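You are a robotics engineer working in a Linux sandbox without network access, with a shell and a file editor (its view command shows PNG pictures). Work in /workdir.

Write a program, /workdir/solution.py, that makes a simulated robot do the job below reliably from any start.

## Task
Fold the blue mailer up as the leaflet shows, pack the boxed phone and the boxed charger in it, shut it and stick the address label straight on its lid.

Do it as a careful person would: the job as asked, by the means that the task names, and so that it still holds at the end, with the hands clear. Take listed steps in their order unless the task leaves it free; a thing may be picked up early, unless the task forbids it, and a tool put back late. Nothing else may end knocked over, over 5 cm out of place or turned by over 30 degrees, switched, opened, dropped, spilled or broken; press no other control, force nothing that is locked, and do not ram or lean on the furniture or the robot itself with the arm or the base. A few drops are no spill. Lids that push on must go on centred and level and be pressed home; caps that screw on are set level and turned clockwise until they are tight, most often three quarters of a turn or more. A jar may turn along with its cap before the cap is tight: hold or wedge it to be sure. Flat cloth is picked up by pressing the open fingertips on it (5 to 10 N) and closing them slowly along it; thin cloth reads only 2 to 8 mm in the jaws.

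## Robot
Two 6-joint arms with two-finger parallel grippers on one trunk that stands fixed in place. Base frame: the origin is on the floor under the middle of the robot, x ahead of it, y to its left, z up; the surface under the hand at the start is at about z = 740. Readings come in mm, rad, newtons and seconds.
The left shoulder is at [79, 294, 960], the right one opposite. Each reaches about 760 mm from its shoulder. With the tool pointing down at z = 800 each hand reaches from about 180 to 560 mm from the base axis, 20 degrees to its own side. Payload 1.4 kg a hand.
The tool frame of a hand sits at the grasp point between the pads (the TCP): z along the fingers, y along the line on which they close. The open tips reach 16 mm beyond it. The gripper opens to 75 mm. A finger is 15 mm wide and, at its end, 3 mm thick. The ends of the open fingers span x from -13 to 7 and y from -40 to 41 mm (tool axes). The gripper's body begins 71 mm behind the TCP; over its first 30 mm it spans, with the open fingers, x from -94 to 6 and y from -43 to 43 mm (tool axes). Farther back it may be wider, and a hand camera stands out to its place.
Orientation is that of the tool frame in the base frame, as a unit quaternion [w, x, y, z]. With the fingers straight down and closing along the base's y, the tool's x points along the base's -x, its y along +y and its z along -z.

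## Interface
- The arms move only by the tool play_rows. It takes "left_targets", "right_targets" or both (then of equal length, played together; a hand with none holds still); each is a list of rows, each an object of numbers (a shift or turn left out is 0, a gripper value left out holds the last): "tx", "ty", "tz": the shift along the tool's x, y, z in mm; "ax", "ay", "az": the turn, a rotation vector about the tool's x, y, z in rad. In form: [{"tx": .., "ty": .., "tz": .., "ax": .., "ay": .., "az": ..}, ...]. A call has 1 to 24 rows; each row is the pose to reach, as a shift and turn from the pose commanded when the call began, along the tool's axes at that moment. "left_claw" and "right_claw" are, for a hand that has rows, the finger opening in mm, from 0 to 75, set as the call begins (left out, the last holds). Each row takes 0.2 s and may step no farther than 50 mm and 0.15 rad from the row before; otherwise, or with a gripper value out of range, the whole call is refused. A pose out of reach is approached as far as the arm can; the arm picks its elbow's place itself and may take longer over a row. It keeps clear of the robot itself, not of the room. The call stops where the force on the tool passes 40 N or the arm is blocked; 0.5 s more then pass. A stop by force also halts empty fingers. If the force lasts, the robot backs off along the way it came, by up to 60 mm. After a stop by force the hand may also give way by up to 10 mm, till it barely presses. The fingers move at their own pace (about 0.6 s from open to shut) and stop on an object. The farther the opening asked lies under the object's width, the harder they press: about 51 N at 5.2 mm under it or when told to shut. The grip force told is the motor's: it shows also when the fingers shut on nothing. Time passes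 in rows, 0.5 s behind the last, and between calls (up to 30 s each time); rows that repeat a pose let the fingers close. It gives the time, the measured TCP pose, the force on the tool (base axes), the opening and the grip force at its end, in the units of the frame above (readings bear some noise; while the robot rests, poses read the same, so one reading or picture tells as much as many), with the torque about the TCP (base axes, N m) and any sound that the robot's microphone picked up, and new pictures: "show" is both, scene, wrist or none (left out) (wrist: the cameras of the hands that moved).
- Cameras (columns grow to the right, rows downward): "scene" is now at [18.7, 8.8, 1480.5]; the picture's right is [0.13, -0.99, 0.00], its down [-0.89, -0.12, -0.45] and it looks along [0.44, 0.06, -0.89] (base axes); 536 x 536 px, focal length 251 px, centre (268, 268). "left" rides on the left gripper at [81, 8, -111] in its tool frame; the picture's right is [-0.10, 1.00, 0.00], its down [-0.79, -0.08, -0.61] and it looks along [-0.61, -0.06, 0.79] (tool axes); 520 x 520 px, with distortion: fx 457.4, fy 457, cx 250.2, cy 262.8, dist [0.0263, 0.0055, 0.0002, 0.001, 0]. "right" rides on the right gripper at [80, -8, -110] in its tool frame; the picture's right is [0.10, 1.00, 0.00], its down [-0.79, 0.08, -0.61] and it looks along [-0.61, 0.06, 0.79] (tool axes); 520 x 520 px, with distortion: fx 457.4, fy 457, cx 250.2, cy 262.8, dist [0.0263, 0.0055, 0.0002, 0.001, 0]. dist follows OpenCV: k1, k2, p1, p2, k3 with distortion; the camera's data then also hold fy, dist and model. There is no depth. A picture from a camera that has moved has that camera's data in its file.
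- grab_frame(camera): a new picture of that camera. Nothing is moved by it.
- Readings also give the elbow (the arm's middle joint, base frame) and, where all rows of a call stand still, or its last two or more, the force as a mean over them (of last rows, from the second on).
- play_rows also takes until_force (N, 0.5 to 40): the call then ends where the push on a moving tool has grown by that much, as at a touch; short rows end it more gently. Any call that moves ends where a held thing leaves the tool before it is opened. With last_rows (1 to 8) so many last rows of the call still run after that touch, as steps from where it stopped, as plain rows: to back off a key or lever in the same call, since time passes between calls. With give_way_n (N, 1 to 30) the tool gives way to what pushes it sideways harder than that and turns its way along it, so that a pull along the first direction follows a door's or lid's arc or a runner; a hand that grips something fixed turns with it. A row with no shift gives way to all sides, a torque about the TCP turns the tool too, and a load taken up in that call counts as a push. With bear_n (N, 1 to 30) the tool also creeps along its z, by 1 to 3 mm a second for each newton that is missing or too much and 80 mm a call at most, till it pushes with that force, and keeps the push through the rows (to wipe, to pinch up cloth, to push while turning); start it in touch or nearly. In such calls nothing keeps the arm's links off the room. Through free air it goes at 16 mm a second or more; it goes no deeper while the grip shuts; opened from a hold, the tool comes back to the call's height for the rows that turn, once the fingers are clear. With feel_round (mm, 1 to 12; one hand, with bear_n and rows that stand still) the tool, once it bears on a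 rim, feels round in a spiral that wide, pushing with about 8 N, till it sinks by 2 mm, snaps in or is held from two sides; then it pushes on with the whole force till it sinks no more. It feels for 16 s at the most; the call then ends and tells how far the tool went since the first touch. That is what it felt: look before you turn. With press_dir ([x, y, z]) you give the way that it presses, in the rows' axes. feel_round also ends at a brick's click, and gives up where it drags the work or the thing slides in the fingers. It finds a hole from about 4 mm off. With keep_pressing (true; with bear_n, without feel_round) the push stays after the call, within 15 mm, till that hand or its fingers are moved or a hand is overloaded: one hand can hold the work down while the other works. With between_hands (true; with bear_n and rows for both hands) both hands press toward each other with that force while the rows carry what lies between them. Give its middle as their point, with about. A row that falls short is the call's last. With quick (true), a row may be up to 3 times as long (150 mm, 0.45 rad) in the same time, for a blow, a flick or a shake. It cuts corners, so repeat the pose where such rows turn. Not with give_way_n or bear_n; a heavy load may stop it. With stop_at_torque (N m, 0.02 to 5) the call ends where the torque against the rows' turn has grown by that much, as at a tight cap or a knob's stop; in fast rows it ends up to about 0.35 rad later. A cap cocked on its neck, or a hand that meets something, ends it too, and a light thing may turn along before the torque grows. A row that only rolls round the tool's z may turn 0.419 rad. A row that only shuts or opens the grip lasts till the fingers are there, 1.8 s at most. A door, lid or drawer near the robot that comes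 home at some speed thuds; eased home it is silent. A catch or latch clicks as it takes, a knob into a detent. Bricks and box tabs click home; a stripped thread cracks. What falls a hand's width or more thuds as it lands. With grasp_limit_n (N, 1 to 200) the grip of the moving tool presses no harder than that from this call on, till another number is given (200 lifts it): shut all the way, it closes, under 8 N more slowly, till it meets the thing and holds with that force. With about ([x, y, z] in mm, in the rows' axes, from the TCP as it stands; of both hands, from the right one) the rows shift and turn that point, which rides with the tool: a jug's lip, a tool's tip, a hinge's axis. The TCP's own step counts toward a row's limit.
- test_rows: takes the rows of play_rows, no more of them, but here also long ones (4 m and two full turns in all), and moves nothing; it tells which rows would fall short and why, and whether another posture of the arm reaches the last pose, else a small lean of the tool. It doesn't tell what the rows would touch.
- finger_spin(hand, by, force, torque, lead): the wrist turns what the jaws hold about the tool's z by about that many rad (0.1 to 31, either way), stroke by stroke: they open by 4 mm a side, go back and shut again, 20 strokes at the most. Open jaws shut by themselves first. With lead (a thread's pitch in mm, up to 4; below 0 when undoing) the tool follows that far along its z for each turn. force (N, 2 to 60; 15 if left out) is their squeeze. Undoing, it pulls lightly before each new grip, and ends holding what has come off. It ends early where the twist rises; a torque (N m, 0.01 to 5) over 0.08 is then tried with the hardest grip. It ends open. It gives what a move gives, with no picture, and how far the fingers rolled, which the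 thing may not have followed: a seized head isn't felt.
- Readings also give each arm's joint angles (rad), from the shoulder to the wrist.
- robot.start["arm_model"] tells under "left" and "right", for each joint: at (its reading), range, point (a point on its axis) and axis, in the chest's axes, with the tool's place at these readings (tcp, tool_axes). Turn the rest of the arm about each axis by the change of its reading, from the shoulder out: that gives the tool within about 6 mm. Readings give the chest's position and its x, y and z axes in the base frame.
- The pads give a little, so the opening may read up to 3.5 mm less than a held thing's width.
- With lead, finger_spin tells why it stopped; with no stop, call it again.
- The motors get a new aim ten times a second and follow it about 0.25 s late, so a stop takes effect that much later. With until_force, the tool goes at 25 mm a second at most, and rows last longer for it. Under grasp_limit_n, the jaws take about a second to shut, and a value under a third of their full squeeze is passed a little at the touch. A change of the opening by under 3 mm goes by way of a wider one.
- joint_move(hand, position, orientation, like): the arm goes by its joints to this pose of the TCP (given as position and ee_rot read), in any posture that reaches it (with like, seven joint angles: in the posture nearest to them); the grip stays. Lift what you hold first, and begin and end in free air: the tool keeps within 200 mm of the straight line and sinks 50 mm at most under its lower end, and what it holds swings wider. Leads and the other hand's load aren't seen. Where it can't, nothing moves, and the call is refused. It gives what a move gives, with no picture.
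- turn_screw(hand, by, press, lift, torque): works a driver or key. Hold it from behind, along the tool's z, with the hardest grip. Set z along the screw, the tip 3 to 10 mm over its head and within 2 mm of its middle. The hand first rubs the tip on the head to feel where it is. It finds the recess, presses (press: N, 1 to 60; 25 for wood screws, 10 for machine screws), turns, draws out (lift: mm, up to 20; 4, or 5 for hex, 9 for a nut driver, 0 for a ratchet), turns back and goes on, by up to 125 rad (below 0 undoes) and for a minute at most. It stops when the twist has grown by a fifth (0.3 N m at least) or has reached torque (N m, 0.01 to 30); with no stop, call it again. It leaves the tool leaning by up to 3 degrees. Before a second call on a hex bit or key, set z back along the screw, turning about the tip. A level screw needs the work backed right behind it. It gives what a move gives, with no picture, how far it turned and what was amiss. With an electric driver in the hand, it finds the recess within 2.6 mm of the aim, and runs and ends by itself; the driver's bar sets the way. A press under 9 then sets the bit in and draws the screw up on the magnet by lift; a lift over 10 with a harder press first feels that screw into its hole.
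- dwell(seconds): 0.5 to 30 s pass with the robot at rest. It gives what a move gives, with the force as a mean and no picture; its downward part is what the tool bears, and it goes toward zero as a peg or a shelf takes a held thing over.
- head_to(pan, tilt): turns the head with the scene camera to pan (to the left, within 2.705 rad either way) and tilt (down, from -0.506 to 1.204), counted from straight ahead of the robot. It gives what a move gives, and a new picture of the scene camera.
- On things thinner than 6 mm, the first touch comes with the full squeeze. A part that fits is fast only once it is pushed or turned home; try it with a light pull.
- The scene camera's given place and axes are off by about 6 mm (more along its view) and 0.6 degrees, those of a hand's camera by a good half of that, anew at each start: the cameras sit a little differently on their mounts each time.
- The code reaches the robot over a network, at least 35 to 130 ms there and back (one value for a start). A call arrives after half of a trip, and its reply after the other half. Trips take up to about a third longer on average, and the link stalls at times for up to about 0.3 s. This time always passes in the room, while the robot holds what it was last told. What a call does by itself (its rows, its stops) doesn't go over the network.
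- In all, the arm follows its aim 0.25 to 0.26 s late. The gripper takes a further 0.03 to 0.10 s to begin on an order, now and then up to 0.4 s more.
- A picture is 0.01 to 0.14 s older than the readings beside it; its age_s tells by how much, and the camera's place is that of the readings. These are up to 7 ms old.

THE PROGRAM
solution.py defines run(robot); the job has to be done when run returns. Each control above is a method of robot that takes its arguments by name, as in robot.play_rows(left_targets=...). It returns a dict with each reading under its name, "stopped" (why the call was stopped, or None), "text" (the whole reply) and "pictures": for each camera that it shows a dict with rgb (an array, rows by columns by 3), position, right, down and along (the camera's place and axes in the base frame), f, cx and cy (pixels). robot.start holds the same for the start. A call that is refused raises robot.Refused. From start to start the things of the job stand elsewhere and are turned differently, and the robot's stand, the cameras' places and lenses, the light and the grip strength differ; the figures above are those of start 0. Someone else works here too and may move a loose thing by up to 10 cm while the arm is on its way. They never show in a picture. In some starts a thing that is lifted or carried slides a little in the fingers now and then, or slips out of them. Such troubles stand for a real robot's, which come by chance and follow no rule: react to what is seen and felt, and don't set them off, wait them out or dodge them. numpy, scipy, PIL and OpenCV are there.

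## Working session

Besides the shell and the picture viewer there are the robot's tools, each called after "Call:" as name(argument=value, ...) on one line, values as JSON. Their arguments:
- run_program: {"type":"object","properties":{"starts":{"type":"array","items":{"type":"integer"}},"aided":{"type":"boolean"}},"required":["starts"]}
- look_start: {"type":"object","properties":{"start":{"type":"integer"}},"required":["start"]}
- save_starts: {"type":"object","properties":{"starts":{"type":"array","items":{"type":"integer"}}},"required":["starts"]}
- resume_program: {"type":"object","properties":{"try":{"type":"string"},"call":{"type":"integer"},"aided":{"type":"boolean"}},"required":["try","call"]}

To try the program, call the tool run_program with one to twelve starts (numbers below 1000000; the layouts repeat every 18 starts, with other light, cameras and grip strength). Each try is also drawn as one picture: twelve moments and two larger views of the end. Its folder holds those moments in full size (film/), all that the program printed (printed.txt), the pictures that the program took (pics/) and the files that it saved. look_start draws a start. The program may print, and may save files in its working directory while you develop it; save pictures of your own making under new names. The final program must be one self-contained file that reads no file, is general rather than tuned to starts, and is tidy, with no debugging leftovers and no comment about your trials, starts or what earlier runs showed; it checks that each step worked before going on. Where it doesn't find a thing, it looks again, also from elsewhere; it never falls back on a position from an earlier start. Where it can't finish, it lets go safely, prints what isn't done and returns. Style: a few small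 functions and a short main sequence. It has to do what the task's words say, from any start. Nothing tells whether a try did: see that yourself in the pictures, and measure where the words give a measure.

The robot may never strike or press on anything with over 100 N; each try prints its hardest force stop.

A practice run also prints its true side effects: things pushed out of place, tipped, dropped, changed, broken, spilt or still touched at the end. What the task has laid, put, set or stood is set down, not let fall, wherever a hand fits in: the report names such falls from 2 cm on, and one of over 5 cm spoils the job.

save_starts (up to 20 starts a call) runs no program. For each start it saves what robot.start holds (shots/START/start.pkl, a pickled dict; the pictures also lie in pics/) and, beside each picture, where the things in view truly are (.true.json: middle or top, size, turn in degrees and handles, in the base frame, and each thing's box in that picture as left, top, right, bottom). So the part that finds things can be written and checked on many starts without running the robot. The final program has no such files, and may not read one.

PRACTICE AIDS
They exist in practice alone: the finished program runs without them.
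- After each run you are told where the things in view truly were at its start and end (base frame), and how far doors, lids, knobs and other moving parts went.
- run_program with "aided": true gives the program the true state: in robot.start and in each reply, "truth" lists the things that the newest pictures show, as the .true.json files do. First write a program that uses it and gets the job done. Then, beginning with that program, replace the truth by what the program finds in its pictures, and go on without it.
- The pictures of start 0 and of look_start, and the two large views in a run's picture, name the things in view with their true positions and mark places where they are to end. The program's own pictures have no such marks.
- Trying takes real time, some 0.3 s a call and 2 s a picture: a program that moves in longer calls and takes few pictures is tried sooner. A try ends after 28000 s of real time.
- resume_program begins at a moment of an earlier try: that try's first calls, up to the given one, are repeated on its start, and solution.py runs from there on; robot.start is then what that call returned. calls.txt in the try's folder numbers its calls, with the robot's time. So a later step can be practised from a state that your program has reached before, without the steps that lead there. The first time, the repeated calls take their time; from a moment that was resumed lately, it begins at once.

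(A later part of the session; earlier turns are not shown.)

```bash
cd /workdir; cat src/p4_fold.py
```

```text
# ---------------------------------------------------------------- holding and sliding

# Where one hand pins the mailer while the other works on its left: pose, jaws, wrench, and the height to come down from.
HOLDS = {'far wall': (at([0, -205, 3], tilt(90, 0, -30)), 70, [0, 0, -22, 0, 264, 0], 30),
         'base': (at([-10, -38, 4], tilt(90, -5, -30)), 0, [0, 3, -21], 85),
         'goods': (at([-8, -18, 42], tilt(90, -20, -30)), 0, [0, 0, -20], 50),
         'wall': (at([-4, -87.5, 66], tilt(0, 0, -35)), 0, [0, 0, -24], 30)}


def hold(cell, side, spot):
    """Pin the mailer with the hand of the other side, and return the hand of this side for the work."""
    if cell.held != (HAND[-side], spot):
        release(cell)
        T, jaws, push, height = HOLDS[spot]
        holder = Hand(cell, HAND[-side], side)
        approach(holder, shift(T, z=height), jaws)
        holder.press(T, push)
        cell.held = holder.name, spot
    return Hand(cell, HAND[side], side)


def release(cell):
    if cell.held:
        (hand, spot), cell.held = cell.held, None
        Hand(cell, hand).lift(HOLDS[spot][3])
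        stand_by(cell, hand)


def two_tips(R, gape, first, second):
    """The wrench when the fingertip on the tool's +y side and the other one exert these forces."""
    return np.r_[np.add(first, second), np.cross(R[:, 1] * gape / 2, np.subtract(first, second))]


def side_touch(cell, side, point, target):
    """How easily, and in what pose, a hand puts its shut fingertips to a point on its side of the mailer and goes along to target."""
    space, flip, best = Space(cell, HAND[side], 0), np.diag([1, side, 1, 1]), (-np.inf, None)
    space.other = space.other + 1000 * np.r_[Z, 0]
    options = [(abs(yaw) / 30 + abs(to_x) / 10 + abs(to_y - 10 - point[2] * .7) / 10, at(point, tilt(yaw, to_x, to_y)))
               for yaw, to_x, to_y in product((0, -45, 45, -90, 90), (0, -15, 15, 30), (0, 10, 25))]
    for cost, T in sorted(options, key=lambda option: option[0]):
        if 8 - cost > best[0]:
            near = flip @ shift(T, 0, 14, 14) @ flip
            ease = min(8, space.ease([cell.mailer.pose @ near]), space.ease([target @ near], fixed=True))
            best = max(best, (ease - cost, T), key=lambda option: option[0])
    return best


def clamp(cell, target):
    """The best pair of hand poses for taking the mailer by its side edges, by its flat ears, or by its finished sides."""
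    points = [[x, 226, 0] for x in (0, 30, -30)] + [[x, 140, 0] for x in (-80, 80) if max(cell.angles['front'], cell.angles['back']) < 5]
    options = []
    for point in [[x, 98, 22] for x in (0, 15, -15)] if len(cell.seated) == 2 else points:
        eases, poses = zip(*(side_touch(cell, side, point, target) for side in (1, -1)))
        options.append((min(eases) - abs(point[0]) / 25, poses))
    return zip((Hand(cell, HAND[side], side) for side in (1, -1)), max(options, key=lambda option: option[0])[1])


def slide_mailer(cell, target):
    """Take the mailer between the fingertips of both hands and slide it over the table to the pose target."""
    def together(path, **options):
        cell.move({hand.name: hand.path(*path(T, -1.5 * Z * (T[2, 3] < 25), hand.flip @ way @ hand.flip)) for hand, T in touches}, **options)

    def carried_by(T, down, D):
        along = apply(D, T[:3, 3]) - T[:3, 3]
        rub = down + .6 * down[2] * -along / (np.linalg.norm(along) + 3)
        return [(blend(np.eye(4), D, t) @ T, rub - 3 * blend(np.eye(4), D, t)[:3, 1]) for t in (.05, .25, .5, .75, 1)]

    touches, way = list(clamp(cell, target)), inv(cell.mailer.pose) @ target
    for hand, T in touches:
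        approach(hand, shift(T, 0, 14, 20), 0)
    together(lambda T, down, D: [shift(T, 0, 14, 6)], settle=1)
    together(lambda T, down, D: [(shift(T, 0, 13, -1), down), (shift(T, z=-1), down - Y), (T, down - 3 * Y)], step=4)
    together(carried_by, step=12, hold=1)
    for _ in range(2):
        cell.move({name: [(arm.goal, arm.wrench + np.r_[(arm.goal - arm.pose)[:2, 3] / 5, 0, NIL])] for name, arm in cell.arms.items()}, hold=1)
    cell.mailer.pose = target
    together(lambda T, down, D: [(T, down), shift(T, 0, 14, 2), shift(T, 0, 18, 25)], step=8)


# ---------------------------------------------------------------- front and back wall

def round_crease(crease, way, angle, along, off=0.):
    """The point so far along a panel that stands at this angle, and so far off its outer face."""
    c, s = np.cos(np.radians(angle)), np.sin(np.radians(angle))
    return crease + along * (c * way + s * Z) + off * (s * way - c * Z)


def bear_down(hand, way):
    """Press an overfolded wall on, so that it springs back no farther than upright."""
    for ahead, down in ((3.5, 8), (5.5, 14), (6, 18.5)):
        hand.go((at(hand.tip(), hand.goal[:3, :3]), [way * ahead, 0, -down]), step=7)


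def pry_front(cell):
    """One fingertip pins the base behind the crease while the other levers the front wall up by its edge."""
    def lever(point, lean, gape, pin=0, lift=0):
        R = tilt(-90, lean)
        return at(point, R, gape / 2), two_tips(R, 63, -(pin + lift) * Z, lift * turn(Y, lean) @ Z)

    def pivot():
        return np.r_[hand.tip(hand.arm.width / 2)[:2], 3]

    hand = Hand(cell, 'left')
    edge = np.array([-51.6 - 63 * np.cos(np.radians(cell.angles['front'])), 45, 3])
    T, push = lever(edge + 70.5 * X, -3.5, 75, 21, -4)
    approach(hand, shift(T, z=25), 75)
    hand.press(T, push)
    hand.go(lever(edge + 64 * X, -3.5, 64, 21, -4), jaws=43, grip=15, hold=9)
    hand.go(lever(pivot(), 1, hand.arm.width, 18, 1), lever(pivot(), 14, hand.arm.width, 14, 8), step=4)
    point, gape = pivot(), hand.arm.width
    lean = 36 if gape > 49 else 14
    hand.go(lever(point, lean, gape, 11, 6.4), jaws=43, grip=24, step=6)
    hand.go(lever(point + Z, lean, hand.arm.width + 6), jaws=hand.arm.width + 6)
    hand.go(lever(point + 8 * Z, lean, 70), lever(point + 70 * Z, 20, 70), jaws=70, step=12)


# By the back wall's angle: the fingertip along it, to the left and off it; the hand's tilt; the push across, along and to the right.
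BACK_SWEEP = ((12, 178, 54, 20, 0, -20, 45, .1, 0, .2), (28, 178, 46, 20, 0, -18, 58, .8, 0, .7),
              (45, 178, 44, 15, 0, -8, 58, 1, 0, .5), (65, 178, 46, 10, 0, 0, 52, 1, 0, .2),
              (88, 170, 45, 7, 10, 5, 42, 1, .5, 0), (105, 145, 30, 6, 55, 14, 28, 1, 1, 0),
              (120, 90, 20, 5, 70, 18, 20, 1, 1.5, 0), (135, 58, 20, 5, 70, 12, 15, 1, 1.5, 0))


def behind_lid(angle, effort=1.):
    along, y, off, yaw, to_x, to_y, across, inward, right = lookup(angle, BACK_SWEEP)
    return (at(round_crease([51.6, y, 1.5], X, angle, along, off), tilt(yaw, to_x, to_y)),
            effort * (round_crease(NIL, X, angle, -inward, -400 / along * across) - right * Y))


def raise_back(cell):
    """Press on the started front wall, which rocks the lid off the table; reach under it and swing it up."""
    def rocker(x, lean, jaw, front, rear):
        R = turn(Y, lean) @ tilt(90, 0, -15)
        return at([x, 0, 3], R, jaw), two_tips(R, 74, -front * Z, -rear * Z)

    release(cell)
    holder, hand = Hand(cell, 'right'), Hand(cell, 'left')
    T, push = rocker(-99, -14, 37.5, 7, 0)
    approach(holder, shift(T, z=25), 75)
    holder.go(shift(T, z=25), settle=1)
    holder.go(T, (T, push), step=5)
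    hand.travel(at(round_crease([51.6, 105, 1.5], X, 12, 180, 28), tilt(0, -25, 30)), 0)
    hand.go(hand.goal, settle=1)
    hand.go(behind_lid(12, 0), step=12)
    holder.go(rocker(-99, -4, 37.5, 7, 2), rocker(-25, 6, -37.5, 0, 22), step=3)
    hand.go(*map(behind_lid, (28, 45, 65, 88)), step=12, hold=1)
    hand.go(behind_lid(65, .4), behind_lid(45, 0), behind_lid(35, 0), step=15)
    cell.angles['back'] = 39
    holder.lift()
    T, jaws, push, height = HOLDS['far wall']
    holder.travel(shift(T, z=height), jaws)
    holder.press(T, push)
    cell.held = 'right', 'far wall'


def fold_front(cell):
    """Take the started front wall between the closing fingers, turn it in over the base and press it down."""
    def corner(point, lean, jaw=0):
        R = turn(Y, lean) @ tilt(-90, 0, 30)
        return at(point - 6 * R[:, 0], R, jaw)

    def fork(angle):
        lean = -3 * (90 - angle) / (90 - start)
        slant = np.radians(angle - lean)
        point = round_crease(crease, -X, angle, 63, 1.5) - depth * turn(Y, lean) @ Z
        return corner(point, lean, -min(gape - 8, (depth * np.cos(slant) + 3) / np.sin(slant)) / 2), [0, 0, -5, 0, 200, 0]

    hand, crease, start = hold(cell, 1, 'far wall'), np.array([-51.6, 10, 1.5]), np.clip(cell.angles['front'], 15, 80)
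    edge = round_crease(crease, -X, start, 63, 1.5)
    inner = round_crease(crease, -X, start, max(10, 63 - 22 / np.sin(np.radians(start))), -1.5)
    gape = inner[0] - edge[0] + 8
    depth = edge[2] - inner[2] - 2 + .05 * gape
    hand.travel(shift(corner(inner, -3, gape / 2), z=30), gape)
    hand.press(corner(inner, -3, gape / 2), -5 * Z)
    hand.go((fork(start)[0], -6 * Z), jaws=0, grip=25, hold=5)
    for angles in ((35, 45), (60, 75, 90)):
        hand.go(*[fork(max(angle, start)) for angle in angles], step=5.5)
    hand.go(*[(corner(round_crease(crease, -X, 90 + lean, 63 - depth), lean), [0, 0, -6, 0, 200, 0]) for lean in (10, 20, 36)],
            jaws=0, grip=50, step=8)
    hand.go((at(hand.tip(), corner(NIL, 28)[:3, :3], -12), [3.2, 0, -5]), jaws=25, step=6, hold=2)
    hand.go((at(hand.tip(-12), corner(NIL, 5)[:3, :3], -12), [4, 0, -6]), step=8)
    bear_down(hand, 1)
    hand.go(*[shift(hand.pose, x, 0, z) for x, z in ((0, 0), (-14, 14), (-38, 24), (-62, 28), (-58, 70))], step=12)


def fold_back(cell):
    """Swing the lid over the base and press the back wall down."""
    hand, start = hold(cell, 1, 'far wall'), min(cell.angles['back'], 85)
    hand.travel(shift(behind_lid(start - 6)[0], y=62), 0)
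    hand.go(behind_lid(start - 6, 0), step=15)
    hand.go(*[behind_lid(angle) for angle in (45, 65, 88, 105, 115) if angle > start], step=12)
    hand.go(behind_lid(120, .7), (behind_lid(135)[0], [-1.5, 0, -2.5]), step=7)
    bear_down(hand, -1)
    hand.go(hand.pose)
    hand.go(*[behind_lid(angle, 0) for angle in (135, 120, 105, 88)], shift(behind_lid(88)[0], 25), step=20)


# ---------------------------------------------------------------- ears and side walls

# By an ear's angle: that of its wall, which gives way, and the hand's tilt at the back and at the front.
EAR_SWEEP = ((-34, 78, 20, 15, 42, 60, -22, 37), (-12, 78, 20, 15, 44, 60, -22, 38), (15, 80, 20, 10, 45, 60, -24, 40),
             (45, 80, 20, 0, 47, 60, -25, 40), (70, 78, 20, -10, 48, 60, -25, 40), (95, 74, 20, -15, 50, 60, -24, 40),
             (120, 68, 20, -20, 50, 60, -20, 40), (140, 63, 20, -25, 50, 60, -15, 40), (155, 60, 20, -25, 50, 60, -13, 40))
ENDS = {'back': 1, 'front': -1}


def fold_ear(cell, wall, side):
    """Sweep an ear round with the shut fingertips, nearly onto its wall."""
    right_wall(cell, wall, side)
    hand, end, ear, path = hold(cell, side, 'base'), ENDS[wall], (wall + ' ear', 1), []
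    for angle, leaning, *tilts in EAR_SWEEP:
        panel = folded({wall: leaning, ear: angle})[ear]
        T = at(apply(panel, [end * 69, 123, -6]), tilt(*tilts[:3] if end > 0 else tilts[3:]))
        path.append((shift(T, z=max(0, 20 - apply(T, 16 * Z)[2])), 1.4 * (angle > 0) * panel[:3, 2]))
    hand.travel(shift(path[0][0], 0, 35, 15), 0)
    hand.go(path[0], step=12, settle=1)
    hand.go(*path[1:6], step=8)
    hand.go(*path[6:], step=6)
    hand.go(*[shift(hand.goal, -end * x, y, z) for x, y, z in (NIL, (25, -3, 8), (40, 20, 45))], step=20)
    cell.angles.update({wall: 60, (wall + ' ear', side): 85})
    right_wall(cell, wall, side)


def right_wall(cell, wall, side):
    """Bring a wall that was pushed out upright again, the back one by the lid's wing."""
    if cell.angles[wall] < 73:
        hand, end = hold(cell, side, 'base'), ENDS[wall]
        T = at([58, 122, 122], tilt(0, -14, 20)) if end > 0 else at([-66, 60, 48], tilt(30, -10, 25))
        hand.travel(shift(T, end * (20 + T[2, 3] / 45 * (90 - cell.angles[wall])), 2), 0)
        hand.go((T, -1.5 * end * X), step=12)
        hand.go(shift(T, 18 * end, 2), shift(T, 18 * end, 40, 15), step=20)
        cell.angles[wall] = 80


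def squeeze(hand, T, back, grip):
    """Shut the jaws on a flap and its wall, and let the flap spring back toward x by back."""
    hand.go(T, jaws=0, grip=grip, step=4, hold=9)
    hand.go(shift(T, back), jaws=44, hold=2)


def chain_end(angle, under, x, to_x, to_y, inward, up):
    """A fingertip against the far edge of a side wall's three panels, when these stand at this angle."""
    return (at(round_crease([x, 93.2, 1.5], Y, angle, 129.5) + [0, 3.5, -under], tilt(0, to_x, to_y)),
            round_crease(NIL, Y, angle, -inward, -up))


def side_edge(cell, side):
    """Where the far edge of a side's three panels is, as seen on the left side."""
    return apply(folded(cell.angles)['inner', side], [0, 223.3 * side, 1.5]) * [1, side, 1]


def start_side(hand):
    """Lift the side's far edge off the table by the friction of one pad, until its creases have given."""
    def edge(angle, inward=0, up=0):
        return at(round_crease([-27, 93.2, 0], Y, angle, 130), tilt(0, 0, 11), 15), round_crease(NIL, Y, angle, -inward, -up)

    T = edge(0)[0]
    for push in (8, 9, 7, 10):
        hand.travel(shift(T, 0, 12, 25), 30)
        hand.go(shift(T, 0, 12, 6), step=12, settle=1)
        hand.go((shift(T, 0, 12, -1), -4 * Z), (T, [0, -3, -4]), (T, [0, -push, -4]), (T, [0, -push, -1]), step=4)
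        hand.go(edge(3, push, .8), edge(10, push - 1, 1.2), edge(20, 6, 1.2), step=5)
        if (hand.pose - hand.goal)[1, 3] > -13:
            hand.go(edge(32, 5, 1.2), edge(44, 5, 1.2), step=8)
            hand.go(edge(32, 2, .5), edge(22, 1, .3), edge(12), shift(edge(12)[0], y=16), step=12)
            return
        hand.go(edge(20), step=15)
    raise Trouble('the side does not come off the table')


def astride_wall(y, z, to_y=0, jaw=0):
    return at([-16, y, z], tilt(0, -25, to_y), jaw)


# Rolling the inner wall over: where the inner fingertip goes, the hand's lean, the jaws, and the push to the left and up.
ROLL = ((79, 92, 15, 50, -2.5, -1), (73, 81, 15, 50, -3.5, -2), (67, 68, 15, 50, -2.5, -4), (65, 56, 8, 36, -1.5, -4.5),
        (63, 40, 0, 36, -.5, -4), (63, 27, 0, 36, 0, -3), (75, 22, 0, 22, 0, -3))


def fold_side(cell, side):
    """Swing the outer wall upright, and roll the inner wall over it and down with the inner finger."""
    for wall in ENDS:
        right_wall(cell, wall, side)
    hand, path = hold(cell, side, 'base'), []
    start_side(hand)
    for angle in np.linspace(7, 92, 10):
        under, to_x, inward, up = lookup(angle, ((7, 13, -8, 4, .8), (45, 13, -25, 2.5, 1.2), (65, 15, -25, 1, 1.2), (92, 30, -25, 0, 1.4)))
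        path.append(chain_end(angle, under, -16, to_x, 10, inward, up))
    hand.go(shift(path[0][0], 0, 14, 20), jaws=0, step=12)
    hand.go(shift(path[0][0], y=10), step=12, settle=1)
    hand.go((path[0][0], path[0][1] * [1, 1, 0]), step=3)
    hand.go(*path[:5], step=10)
    hand.go(*path[5:], step=12)
    for y, z, to_y, jaws, *push in ROLL:
        hand.go((astride_wall(y, z, to_y, -jaws / 2), [0, *push]), jaws=jaws, step=6)
    seat_wall(hand)


def seat_wall(hand):
    """Pinch the doubled wall and drag its inner half down until the tab clicks into the base."""
    cell, T = hand.cell, astride_wall(90, 22)
    cell.heard = ''
    hand.go(T, jaws=7.5, step=4, hold=3)
    for _ in range(3):
        if 'click' in cell.heard:
            break
        hand.go(T, jaws=14, hold=2)
        hand.go(T, jaws=0, grip=18, hold=6)
        drag = -min(1.2 * hand.arm.grip + 2, 25) * Z
        hand.go((T, drag), (shift(T, z=-6), drag), step=3, hold=2)
        hand.go(hand.pose)
    hand.go(hand.pose, jaws=22, hold=1)
    hand.go(shift(T, -20, 0, 48), step=25)
    if 'click' in cell.heard:
        cell.seated.add(hand.flip[1, 1])
        hand.go(at([-8, 90, 80], tilt(0, -22, 0)), jaws=0, step=15)
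        hand.press(at([-8, 90, 68], tilt(0, -22, 0)), -22 * Z)
        hand.lift()


# ---------------------------------------------------------------- the lid

def fold_wing(cell, side):
    """Sweep the wing round with the rear finger, then squeeze it flat against the lid."""
    def sweep(angle):
        x, along, push = lookup(angle, ((-30, 62, 38, 0), (0, 54, 38, 1.2), (20, 45, 38, 2.2), (60, 45, 37, 2.2),
                                        (100, 49, 36, 2.2), (140, 50, 34, 1.8)))
        swung = turn(Z, angle)
        return at([x, 82.5, 108] + swung @ [5, along, 0], R, -31), -push * swung[:, 0]

    hand, R = hold(cell, side, 'goods'), tilt(-90, 0, 50)
    hand.travel(shift(sweep(-28)[0], 0, 60, 25), 62)
    hand.go(sweep(-28)[0], step=15, settle=1)
    for angles in ((0, 15, 30), (45, 60), (80, 100), (120, 140)):
        hand.go(*map(sweep, angles), step=7)
    squeeze(hand, at([51, 58, 108], R), -14, 30)
    hand.go(hand.goal @ frame(p=-75 * Z), step=15)


def fold_tuck(cell):
    """Pinch the flap at the top of the upright lid and roll it forward."""
    def pinch(tuck, back, lid, push):
        T = folded({'back': back, 'lid': lid, 'tuck': tuck})['tuck'] @ at([249, -35, 1.5], R)
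        return T, [push, 0, 0, 0, -150 * (push > 0), 0]

    hold(cell, -1, 'wall')
    hand, fingers = Hand(cell, 'right'), np.array([-1, 1, 0]) / np.sqrt(2)
    R, start = np.c_[np.cross(Z, fingers), Z, fingers], np.clip(cell.angles['tuck'], 0, 45)
    T = pinch(start, 87, 0, 0)[0]
    hand.travel(shift(T, 0, -60, 35), 50)
    hand.go(T, step=15, settle=1)
    hand.go(T, jaws=0, grip=45, hold=4)
    hand.go(pinch(max(start, 20), 85, -2, .7), pinch(50, 83, -6, 1.5), step=8)
    hand.go(pinch(75, 83, -9, 2), pinch(98, 83, -12, 2), step=8)
    hand.go(pinch(75, 86, -3, 0), pinch(55, 90, 0, 0), step=10)
    hand.go(hand.goal, jaws=40, hold=2)
    hand.go(hand.goal @ frame(p=-50 * Z), step=15)


def shut_lid(cell):
    """Swing the lid down from behind, curl its flap in with the front finger, and steer the flap into the box."""
    def panels(lid, tuck=0):
        return folded({'back': 91, 'lid': lid - 1, 'tuck': tuck})

    def on_lid(lid, lean, gape, to_y=-27):
        return at(apply(panels(lid)['lid'], [198, 38, -1.5]), tilt(90, -lean, to_y), -gape / 2)

    def on_both(lid, tuck, along):
        span = apply(panels(lid)['lid'], [198, 38, -1.5]) - apply(panels(lid, tuck)['tuck'], [215 + along, 38, -.5])
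        return on_lid(lid, np.degrees(np.arctan2(span[2], span[0])), np.linalg.norm(span)), np.linalg.norm(span)

    def shove(lid, force):
        return force * panels(lid)['lid'][:3, 2]

    hold(cell, -1, 'wall')
    hand, start = Hand(cell, 'right'), np.clip(cell.angles['lid'] + cell.angles['back'] - 90, 0, 50)
    hand.travel(on_lid(start - 24, 10, 0, -30), 0)
    hand.go(hand.goal, settle=1)
    hand.go(*[(on_lid(lid, lean, 0), shove(lid, force)) for lid, lean, force in ((0, 8, 1), (15, 5, 2.5), (30, 0, 2.8), (40, -8, 2.5))
              if lid >= min(start, 40)], step=10)
    push = hand.follow(on_lid(40, -10, 28), shove(40, 1.5), tries=1, jaws=28)
    push = hand.follow(on_lid(40, -10, 54), push, jaws=54)
    for tuck, along in ((58, 42), (70, 41), (82, 40), (94, 39), (106, 38), (116, 36)):
        T, gape = on_both(42, tuck, along)
        push = hand.follow(T, push + .8 * panels(42, tuck)['tuck'][:3, 2], jaws=gape)
    for lid in (50, 58, 66):
        push = hand.follow(on_both(lid, 116, 36)[0], push)
    hand.go((on_lid(68, 30, 48), shove(68, 2.5) + 2 * X), jaws=48, step=8)
    hand.go((on_lid(70, 5, 60), shove(70, 3)), jaws=60, step=8)
    hand.go((on_lid(80, 0, 60), shove(80, 4)), (on_lid(90, -3, 60, -35), shove(90, 6)), step=6)
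    hand.go((hand.goal, shove(90, 12)), step=4, hold=2)
    hand.lift(40)
```

```bash
cd /workdir; cat src/p2_world.py src/p6_main.py
```

```text
# ---------------------------------------------------------------- the things

def blank():
    """Each panel's parent, a point of its crease, the way it runs from there, and its outline on the flat blank.

    The mailer's frame lies under the middle of its base, with x toward the lid; the card is 3 mm thick.
    """
    whole = {'base': (None, 0, 1, [(-51.6, 93.2), (51.6, 93.2)]),
             'front': ('base', -51.6, -1, [(-104.2, 3.5), (-107, 8.3), (-114.6, 10.7), (-114.6, 90), (-51.6, 90)]),
             'back': ('base', 51.6, 1, [(51.6, 90), (114.2, 90)]),
             'lid': ('back', 114.2, 1, [(114.2, 82.5), (215, 82.5)]),
             'tuck': ('lid', 215, 1, [(215, 77.3), (251, 77.3), (261, 74.3), (268, 67.3), (271, 57)])}
    panels = {name: (parent, x * X, way * X, np.array(half + [(a, -b) for a, b in half[::-1]]))
              for name, (parent, x, way, half) in whole.items()}
    for s in (1, -1):
        for name, parent, outline in (
                ('front ear', 'front', [(-112.8, 90), (-111.5, 112), (-98, 137), (-58, 137), (-54.5, 132), (-55, 90)]),
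                ('back ear', 'back', [(55, 90), (54.5, 132), (58, 137), (98, 137), (111.5, 112), (112.8, 90)]),
                ('wing', 'lid', [(116, 82.5), (120.3, 97), (127.3, 110.5), (139.5, 124), (158, 136), (188.3, 136), (207.2, 82.5)]),
                ('outer', 'base', [(-53, 93.2), (-53, 156.3), (53, 156.3), (53, 93.2)]),
                ('top', ('outer', s), [(-48.4, 156.3), (-48.2, 163), (48.2, 163), (48.4, 156.3)]),
                ('inner', ('top', s), [(-48.2, 163), (-46, 223.3), (46, 223.3), (48.2, 163)])):
            panels[name, s] = (parent, outline[0][1] * s * Y, s * Y, (np.array(outline) * [1, s])[::s])
    return panels


PANELS = blank()
BOUNDS = np.array([[[*outline.min(0), 0], [*outline.max(0), 3]] for *_, outline in PANELS.values()])
GOODS = {'phone': (128, 56, 19), 'charger': (78, 46, 20)}
LABEL, FEEDER_TOP, LID_TOP = (80, 60, 0), 75, 63.5


def folded(angles):
    """The frame that takes each panel from the flat blank to where it is at these angles."""
    frames = {}
    for name, (parent, point, way, _) in PANELS.items():
        R, pivot = turn(way[1] * X - way[0] * Y, angles.get(name, 0)), point + 1.5 * Z
        frames[name] = frames.get(parent, np.eye(4)) @ frame(R, pivot - R @ pivot)
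    return frames


def block(T, low, high, room):
    """A box, from corner low to corner high of frame T, that the arms should pass at a distance of room."""
    return inv(T @ frame(p=np.add(low, high) / 2)), np.subtract(high, low) / 2, room


def stack(blocks):
    return [np.array(column) for column in zip(*blocks)]


def clearance(blocks, balls):
    """For each of the stacked blocks, how much more room the balls leave it than is wanted."""
    frames, halves, wanted = blocks
    beyond = np.abs(frames[:, :3, :3] @ balls[:, :3].T + frames[:, :3, 3:]) - halves[:, :, None]
    return (np.linalg.norm(np.maximum(beyond, 0), axis=1) + np.minimum(beyond.max(1), 0) - balls[:, 3]).min(1) - wanted


class Thing:
    """Something on the table; its pose, once it is found, lies under its middle, with x along its length."""

    def __init__(self, name, size=None):
        self.name, self.size, self.pose = name, size, None


class Cell(Rig):
    """The arms, and what is known of everything around them."""

    def __init__(self, robot):
        super().__init__(robot)
        self.mailer, self.label = Thing('mailer'), Thing('label', LABEL)
        self.goods = [Thing(name, size) for name, size in GOODS.items()]
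        self.angles = dict.fromkeys(list(PANELS)[1:], 0.)
        self.scene_error, self.held, self.seated, self.labelled = np.zeros(6), None, set(), False
        self.corner = self.leaflet = self.front = self.feeder = self.place = None

    def blocks(self, without=None):
        base = np.eye(4)
        blocks = [block(base, [-2000, -2000, 0], [2000, 2000, TABLE], 12), block(base, [-77, -420, 815], [162, 420, 858], 14),
                  block(base, [-50, -50, 873], [50, 50, 1500], 50),
                  *(block(on_table(*self.corner, yaw), [0, -2000, 0], [500, 2000, 2000], 20) for yaw in (45, -45)),
                  block(on_table(self.leaflet, self.corner[1]) @ frame(turn(Y, 22)), [0, -250, 0], [200, 250, 260], 15)]
        blocks += [block(self.feeder, [-21, -62, -FEEDER_TOP], [105, 62, 0], 15)] * (without is not self.label)
        blocks += [block(good.pose, np.multiply(good.size, [-.5, -.5, 0]), np.multiply(good.size, [.5, .5, 1]), 12)
                   for good in self.goods if good is not without]
        return blocks + [block(self.mailer.pose @ T, *bounds, 12) for T, bounds in zip(folded(self.angles).values(), BOUNDS)]


# ---------------------------------------------------------------- getting about

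FOLDED = -.35, 1.85, 1.4, 1.57, 0       # the joints of an arm that is out of the way, but for the first
# Places to try on a way: so far back along the fingers, then so far ahead, to the hand's own side, and up.
DETOURS = ((0, 0, 0, 40), (0, 0, 0, 90), (0, 0, 0, 160), (45, 0, 0, 0), (110, 0, 0, 0), (0, 0, 90, 0), (0, -40, 0, 70),
           (30, 0, 130, 60), (30, -80, 40, 110), (30, -60, 200, 40), (60, -40, 120, 170))


class Space:
    """What one arm has to keep clear of."""

    def __init__(self, cell, hand, width, without=None):
        self.hand, self.arm, self.width = hand, cell.arms[hand], width
        self.blocks, self.other = stack(cell.blocks(without)), cell.arms[OTHER[hand]].shape

    def room(self, q):
        """The room that is left to each obstacle, beyond what is wanted, at joint angles q."""
        balls = self.arm.balls(q, self.width)
        apart = cdist(balls[:, :3], self.other[:, :3]) - balls[:, 3:] - self.other[:, 3]
        return np.r_[clearance(self.blocks, balls), apart.min() - 25, apart[2 * len(FINGER):, 2 * len(FINGER):].min() - 50]

    def ease(self, poses, fixed=False):
        """How well the arm reaches all these poses, among all things or the fixed ones: above 0 if it does, 20 at best."""
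        reach = 100 * min(margin(self.hand, T) for T in poses) - 4
        return reach - 100 if reach < 0 else min(20, reach, *(self.room(ik(self.hand, T))[:7 if fixed else None].min() + 8 for T in poses))

    def route(self, start, goal):
        """Joint angles to pass from one tool frame to another: the shortest way that leaves the most room."""
        spots = [shift(T @ frame(p=-back * Z), x, y * SIDE[self.hand], z) for T in (start, goal) for back, x, y, z in DETOURS]
        nodes = np.array([ik(self.hand, T) for T in [start, goal] + [T for T in spots if margin(self.hand, T) > .03]])
        cost, tried = 350 * cdist(nodes, nodes) + 30, set()
        while True:
            came, way = shortest_path(cost, indices=0, return_predecessors=True)[1], [1]
            while way[0]:
                way.insert(0, came[way[0]])
            new = set(zip(way, way[1:])) - tried
            if not new:
                return nodes[way]
            for a, b in new:
                cost[a, b] += 6 * sum((np.minimum(self.room(q), 0) ** 2).sum() for q in between(nodes[a], nodes[b], .055))
            tried |= new


def between(a, b, step):
    return np.linspace(a, b, int(np.linalg.norm(b - a) / step) + 2)[1:]


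def travel(cell, hand, T, jaws=None, force=NIL, without=None):
    """Take a hand to T through free air, slowly where it is tight; the jaws change where there is the most room."""
    arm = cell.arms[hand]
    if margin(hand, T) < -.05:
        raise Trouble(f'a pose lies beyond the {hand} arm')
    if not arm.sure:
        cell.swing(hand, shift(arm.aim, z=15))
    space = Space(cell, hand, max(arm.width, jaws or 0), without)
    nodes = space.route(arm.goal, T)
    joints = [nodes[0]]
    for a, b in zip(nodes, nodes[1:]):
        tight = min(space.room(q).min() for q in between(a, b, .1)) < 10
        joints += [*between(a, b, .06 if tight else .11), b]
    path = [(fk(hand, q), np.r_[force, NIL]) for q in joints[:-1]]
    change = 0 if jaws is None or abs(jaws - arm.width) < 3 else int(np.argmax([min(space.room(q).min(), 15) for q in joints[:-1]]))
    if change:
        cell.move({hand: path[:change]}, step=48)
    cell.move({hand: path[change:]}, step=48, jaws=jaws, hold=max(0, 3 + change - len(path)))


def park(cell, hand):
    travel(cell, hand, fk(hand, [0, *FOLDED]))


def aim_camera(hand, target, R, distance):
    """The tool frame, turned by R, whose camera has the target in plain view at this distance."""
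    return frame(R, target - R @ ([81, 8 * SIDE[hand], -111] + distance * np.array([-.45, 0, .89])))


class Hand:
    """A hand that is moved in the frame of a thing; with side -1 that frame is mirrored, left for right."""

    def __init__(self, cell, name, side=1, thing=None):
        self.cell, self.name, self.arm, self.thing = cell, name, cell.arms[name], thing or cell.mailer
        self.flip = np.diag([1., side, 1, 1])

    def world(self, T):
        return within_reach(self.name, self.thing.pose @ self.flip @ T @ self.flip)

    def local(self, T):
        return self.flip @ inv(self.thing.pose) @ T @ self.flip

    @property
    def pose(self):
        return self.local(self.arm.pose)

    @property
    def goal(self):
        return self.local(self.arm.goal)

    def tip(self, jaw=0):
        return apply(self.pose, [0, jaw, 16])

    def path(self, *items):
        """Poses, each alone or paired with the force (and torque) that the fingertips are to exert, in the base frame."""
        R = (self.thing.pose @ self.flip)[:3, :3]
        pairs = [item if isinstance(item, tuple) else (item, NIL) for item in items]
        return [(self.world(T), np.r_[R @ push[:3], self.flip[1, 1] * R @ np.r_[push, NIL][3:6]]) for T, push in pairs]

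    def go(self, *items, **options):
        self.cell.move({self.name: self.path(*items)}, **options)

    def travel(self, T, jaws=None, **options):
        travel(self.cell, self.name, self.world(T), jaws, **options)

    def press(self, T, push, within=6):
        """Lower the fingertips to T, again if they land too far off, and bear on them."""
        push = np.array(push, float)
        for _ in range(3):
            self.go(shift(T, z=6), step=10, settle=1)
            self.go(shift(T, z=-1), (shift(T, z=-1), .15 * push), (T, .4 * push), (T, push), step=3.5)
            miss = (self.tip() - apply(T, 16 * Z))[:2]
            if np.linalg.norm(miss) < within:
                break
            self.go(T, shift(T, z=12), step=6)
        else:
            self.go(shift(T, z=-1), (T, .4 * push), (T, push), step=3.5)

    def lift(self, height=25):
        self.go(self.pose, shift(self.pose, z=8), shift(self.pose, z=height), step=15)

    def follow(self, T, push, tries=3, **options):
        """Move to T against springy card, pushing harder for what the tips still miss; returns the push."""
        for _ in range(tries):
            self.go((T, push), step=8, **options)
            miss, options = apply(T, 16 * Z) - self.tip(), {}
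            if np.linalg.norm(miss) < 2.2:
                break
            push = push + miss * [.22, .22, .4]
            push /= max(1, np.linalg.norm(push) / 12)
        return push


# ---------------------------------------------------------------- the job

def fold_away(cell, bearing):
    """Turn both arms, folded up, to a bearing: at -1.2 they are out of the head camera's sight."""
    for hand, arm in cell.arms.items():
        for first in [arm.q[0] / 2] * bool(arm.q[1] > -.2) + [bearing]:
            cell.swing(hand, fk(hand, [first, *FOLDED]))


def survey(cell):
    """Find the blank, the room round it, the goods and the label, and choose the place to work at."""
    fold_away(cell, -1.2)
    view = View(cell, 'scene')
    fold_away(cell, 0)
    pose = match_mailer(view, {}, on_table(400, 60), 300, range(-60, 61, 4))[0]
    cell.mailer.pose, score = match_mailer(view, {}, pose, 20, range(-4, 5))
    if score < .5:
        raise Trouble('the mailer is not to be found')
    find_room(cell, view)
    find_loose(cell, view)
    cell.place = working_place(cell)
    return view


def find_loose(cell, view):
    for good in cell.goods:
        good.pose, score = find_thing(view, good, on_table(cell.front + 220, cell.corner[1] - 330), 280, 90)
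    cell.label.pose, score = find_thing(view, cell.label, shift(on_table(cell.front + 170, cell.corner[1] + 370), z=FEEDER_TOP), 160, 50)
    cell.feeder = cell.label.pose


def working_place(cell):
    """Where the blank lies square to the robot, within reach of both hands, and clear of the feeder and the leaflet."""
    x = max(cell.front + 95, min(cell.leaflet - (282 if cell.angles['back'] < 25 else 230), 377))
    feeder = apply(cell.feeder, [[-21, -60, 0], [103, -60, 0]])[:, 1].min()
    return on_table(x, min(np.clip(cell.mailer.pose[1, 3], 25, 40), feeder - (150 if 1 in cell.seated else 290)))


def learn_arms(cell, scene):
    """Show both hands' cameras the flat blank from many sides, to learn how far the arms' readings are off."""
    views = [scene]
    for hand in SIDE:
        for T in calibration_poses(cell, hand):
            travel(cell, hand, T, 75)
            views.append(View(cell, hand))
        park(cell, hand)
    calibrate(cell, views)
    scene.camera = scene.placed(cell.scene_error)
    find_room(cell, scene)
    find_loose(cell, scene)


def line_up(cell):
    """Slide the mailer to the working place unless it lies near enough."""
    cell.place = working_place(cell)
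    for _ in range(3):
        if (np.abs([*(cell.mailer.pose - cell.place)[:2, 3], heading(cell.mailer.pose)]) < [15, 22, 6.5]).all():
            return
        release(cell)
        make_room(cell)
        slide_mailer(cell, cell.place)
        look(cell)


def let_go(cell):
    """Open the fingers and take both hands off the work."""
    for hand, arm in cell.arms.items():
        arm.load = arm.load[:0]
        if cell.held and hand == cell.held[0]:
            Hand(cell, hand).go((Hand(cell, hand).pose, -15 * Z))
        elif arm.sure and arm.goal[2, 3] < TABLE + 215:
            cell.move({hand: [(shift(arm.pose, z=3), np.zeros(6))]}, jaws=min(arm.width + 8, 75), hold=1)
    for hand in SIDE:
        if not cell.held or hand != cell.held[0]:
            stand_by(cell, hand)
    release(cell)


def step(cell, what, action, expected, done, tries=4):
    """Repeat an action until it is seen to have worked; expected holds the angles that it should leave."""
    for _ in range(tries):
        if done():
            return
        try:
            line_up(cell)
            action()
            cell.angles.update(expected)
        except Trouble:
            let_go(cell)
        look(cell, expected)
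    if not done():
        raise Trouble(what)


def job(cell):
    """The steps of the job: what each is, its action, the angles that it should leave, and how to tell that it is done."""
    def stands(name, least):
        return lambda: cell.angles[name] >= least

    yield 'start the front wall', lambda: pry_front(cell), {'front': 20}, stands('front', 16)
    yield 'raise the back wall', lambda: raise_back(cell), {'back': 39, 'front': 10}, stands('back', 25)
    yield 'fold the back wall', lambda: fold_back(cell), {'back': 80}, stands('back', 74)
    yield 'lift the front wall', lambda: pry_front(cell), {'front': 22, 'back': 78}, stands('front', 18)
    yield 'fold the front wall', lambda: fold_front(cell), {'front': 78, 'back': 70}, stands('front', 70)
    for wall, s in (('front', 1), ('front', -1), ('back', -1), ('back', 1)):
        ear = wall + ' ear', s
        yield f'fold the {HAND[s]} {wall} ear', lambda: fold_ear(cell, wall, s), {wall: 80, ear: 85}, stands(ear, 72)
    for s in (1, -1):
        outer, top, inner = ((name, s) for name in ('outer', 'top', 'inner'))
        yield f'fold the {HAND[s]} wall', lambda: fold_side(cell, s), {outer: 90, top: 88, inner: 91}, lambda: s in cell.seated
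    for good in cell.goods:
        yield f'pack the {good.name}', lambda: pack(cell, good), {}, lambda: inside(cell, good)
    for s in (1, -1):
        yield f'fold the {HAND[s]} wing', lambda: fold_wing(cell, s), {('wing', s): 95}, stands(('wing', s), 82)
    yield 'fold the tuck flap', lambda: fold_tuck(cell), {'tuck': 48}, stands('tuck', 38)
    yield 'shut the lid', lambda: shut_lid(cell), {'lid': 91, 'tuck': 88}, stands('lid', 84)
    yield 'stick the label on', lambda: stick_label(cell), {}, lambda: cell.labelled


def prepare(cell):
    learn_arms(cell, survey(cell))
    look(cell)


def run(robot):
    cell = Cell(robot)
    try:
        prepare(cell)
        for task in job(cell):
            step(cell, *task)
    except (Trouble, robot.Refused) as trouble:
        print('Not done:', trouble)
        let_go(cell)
```

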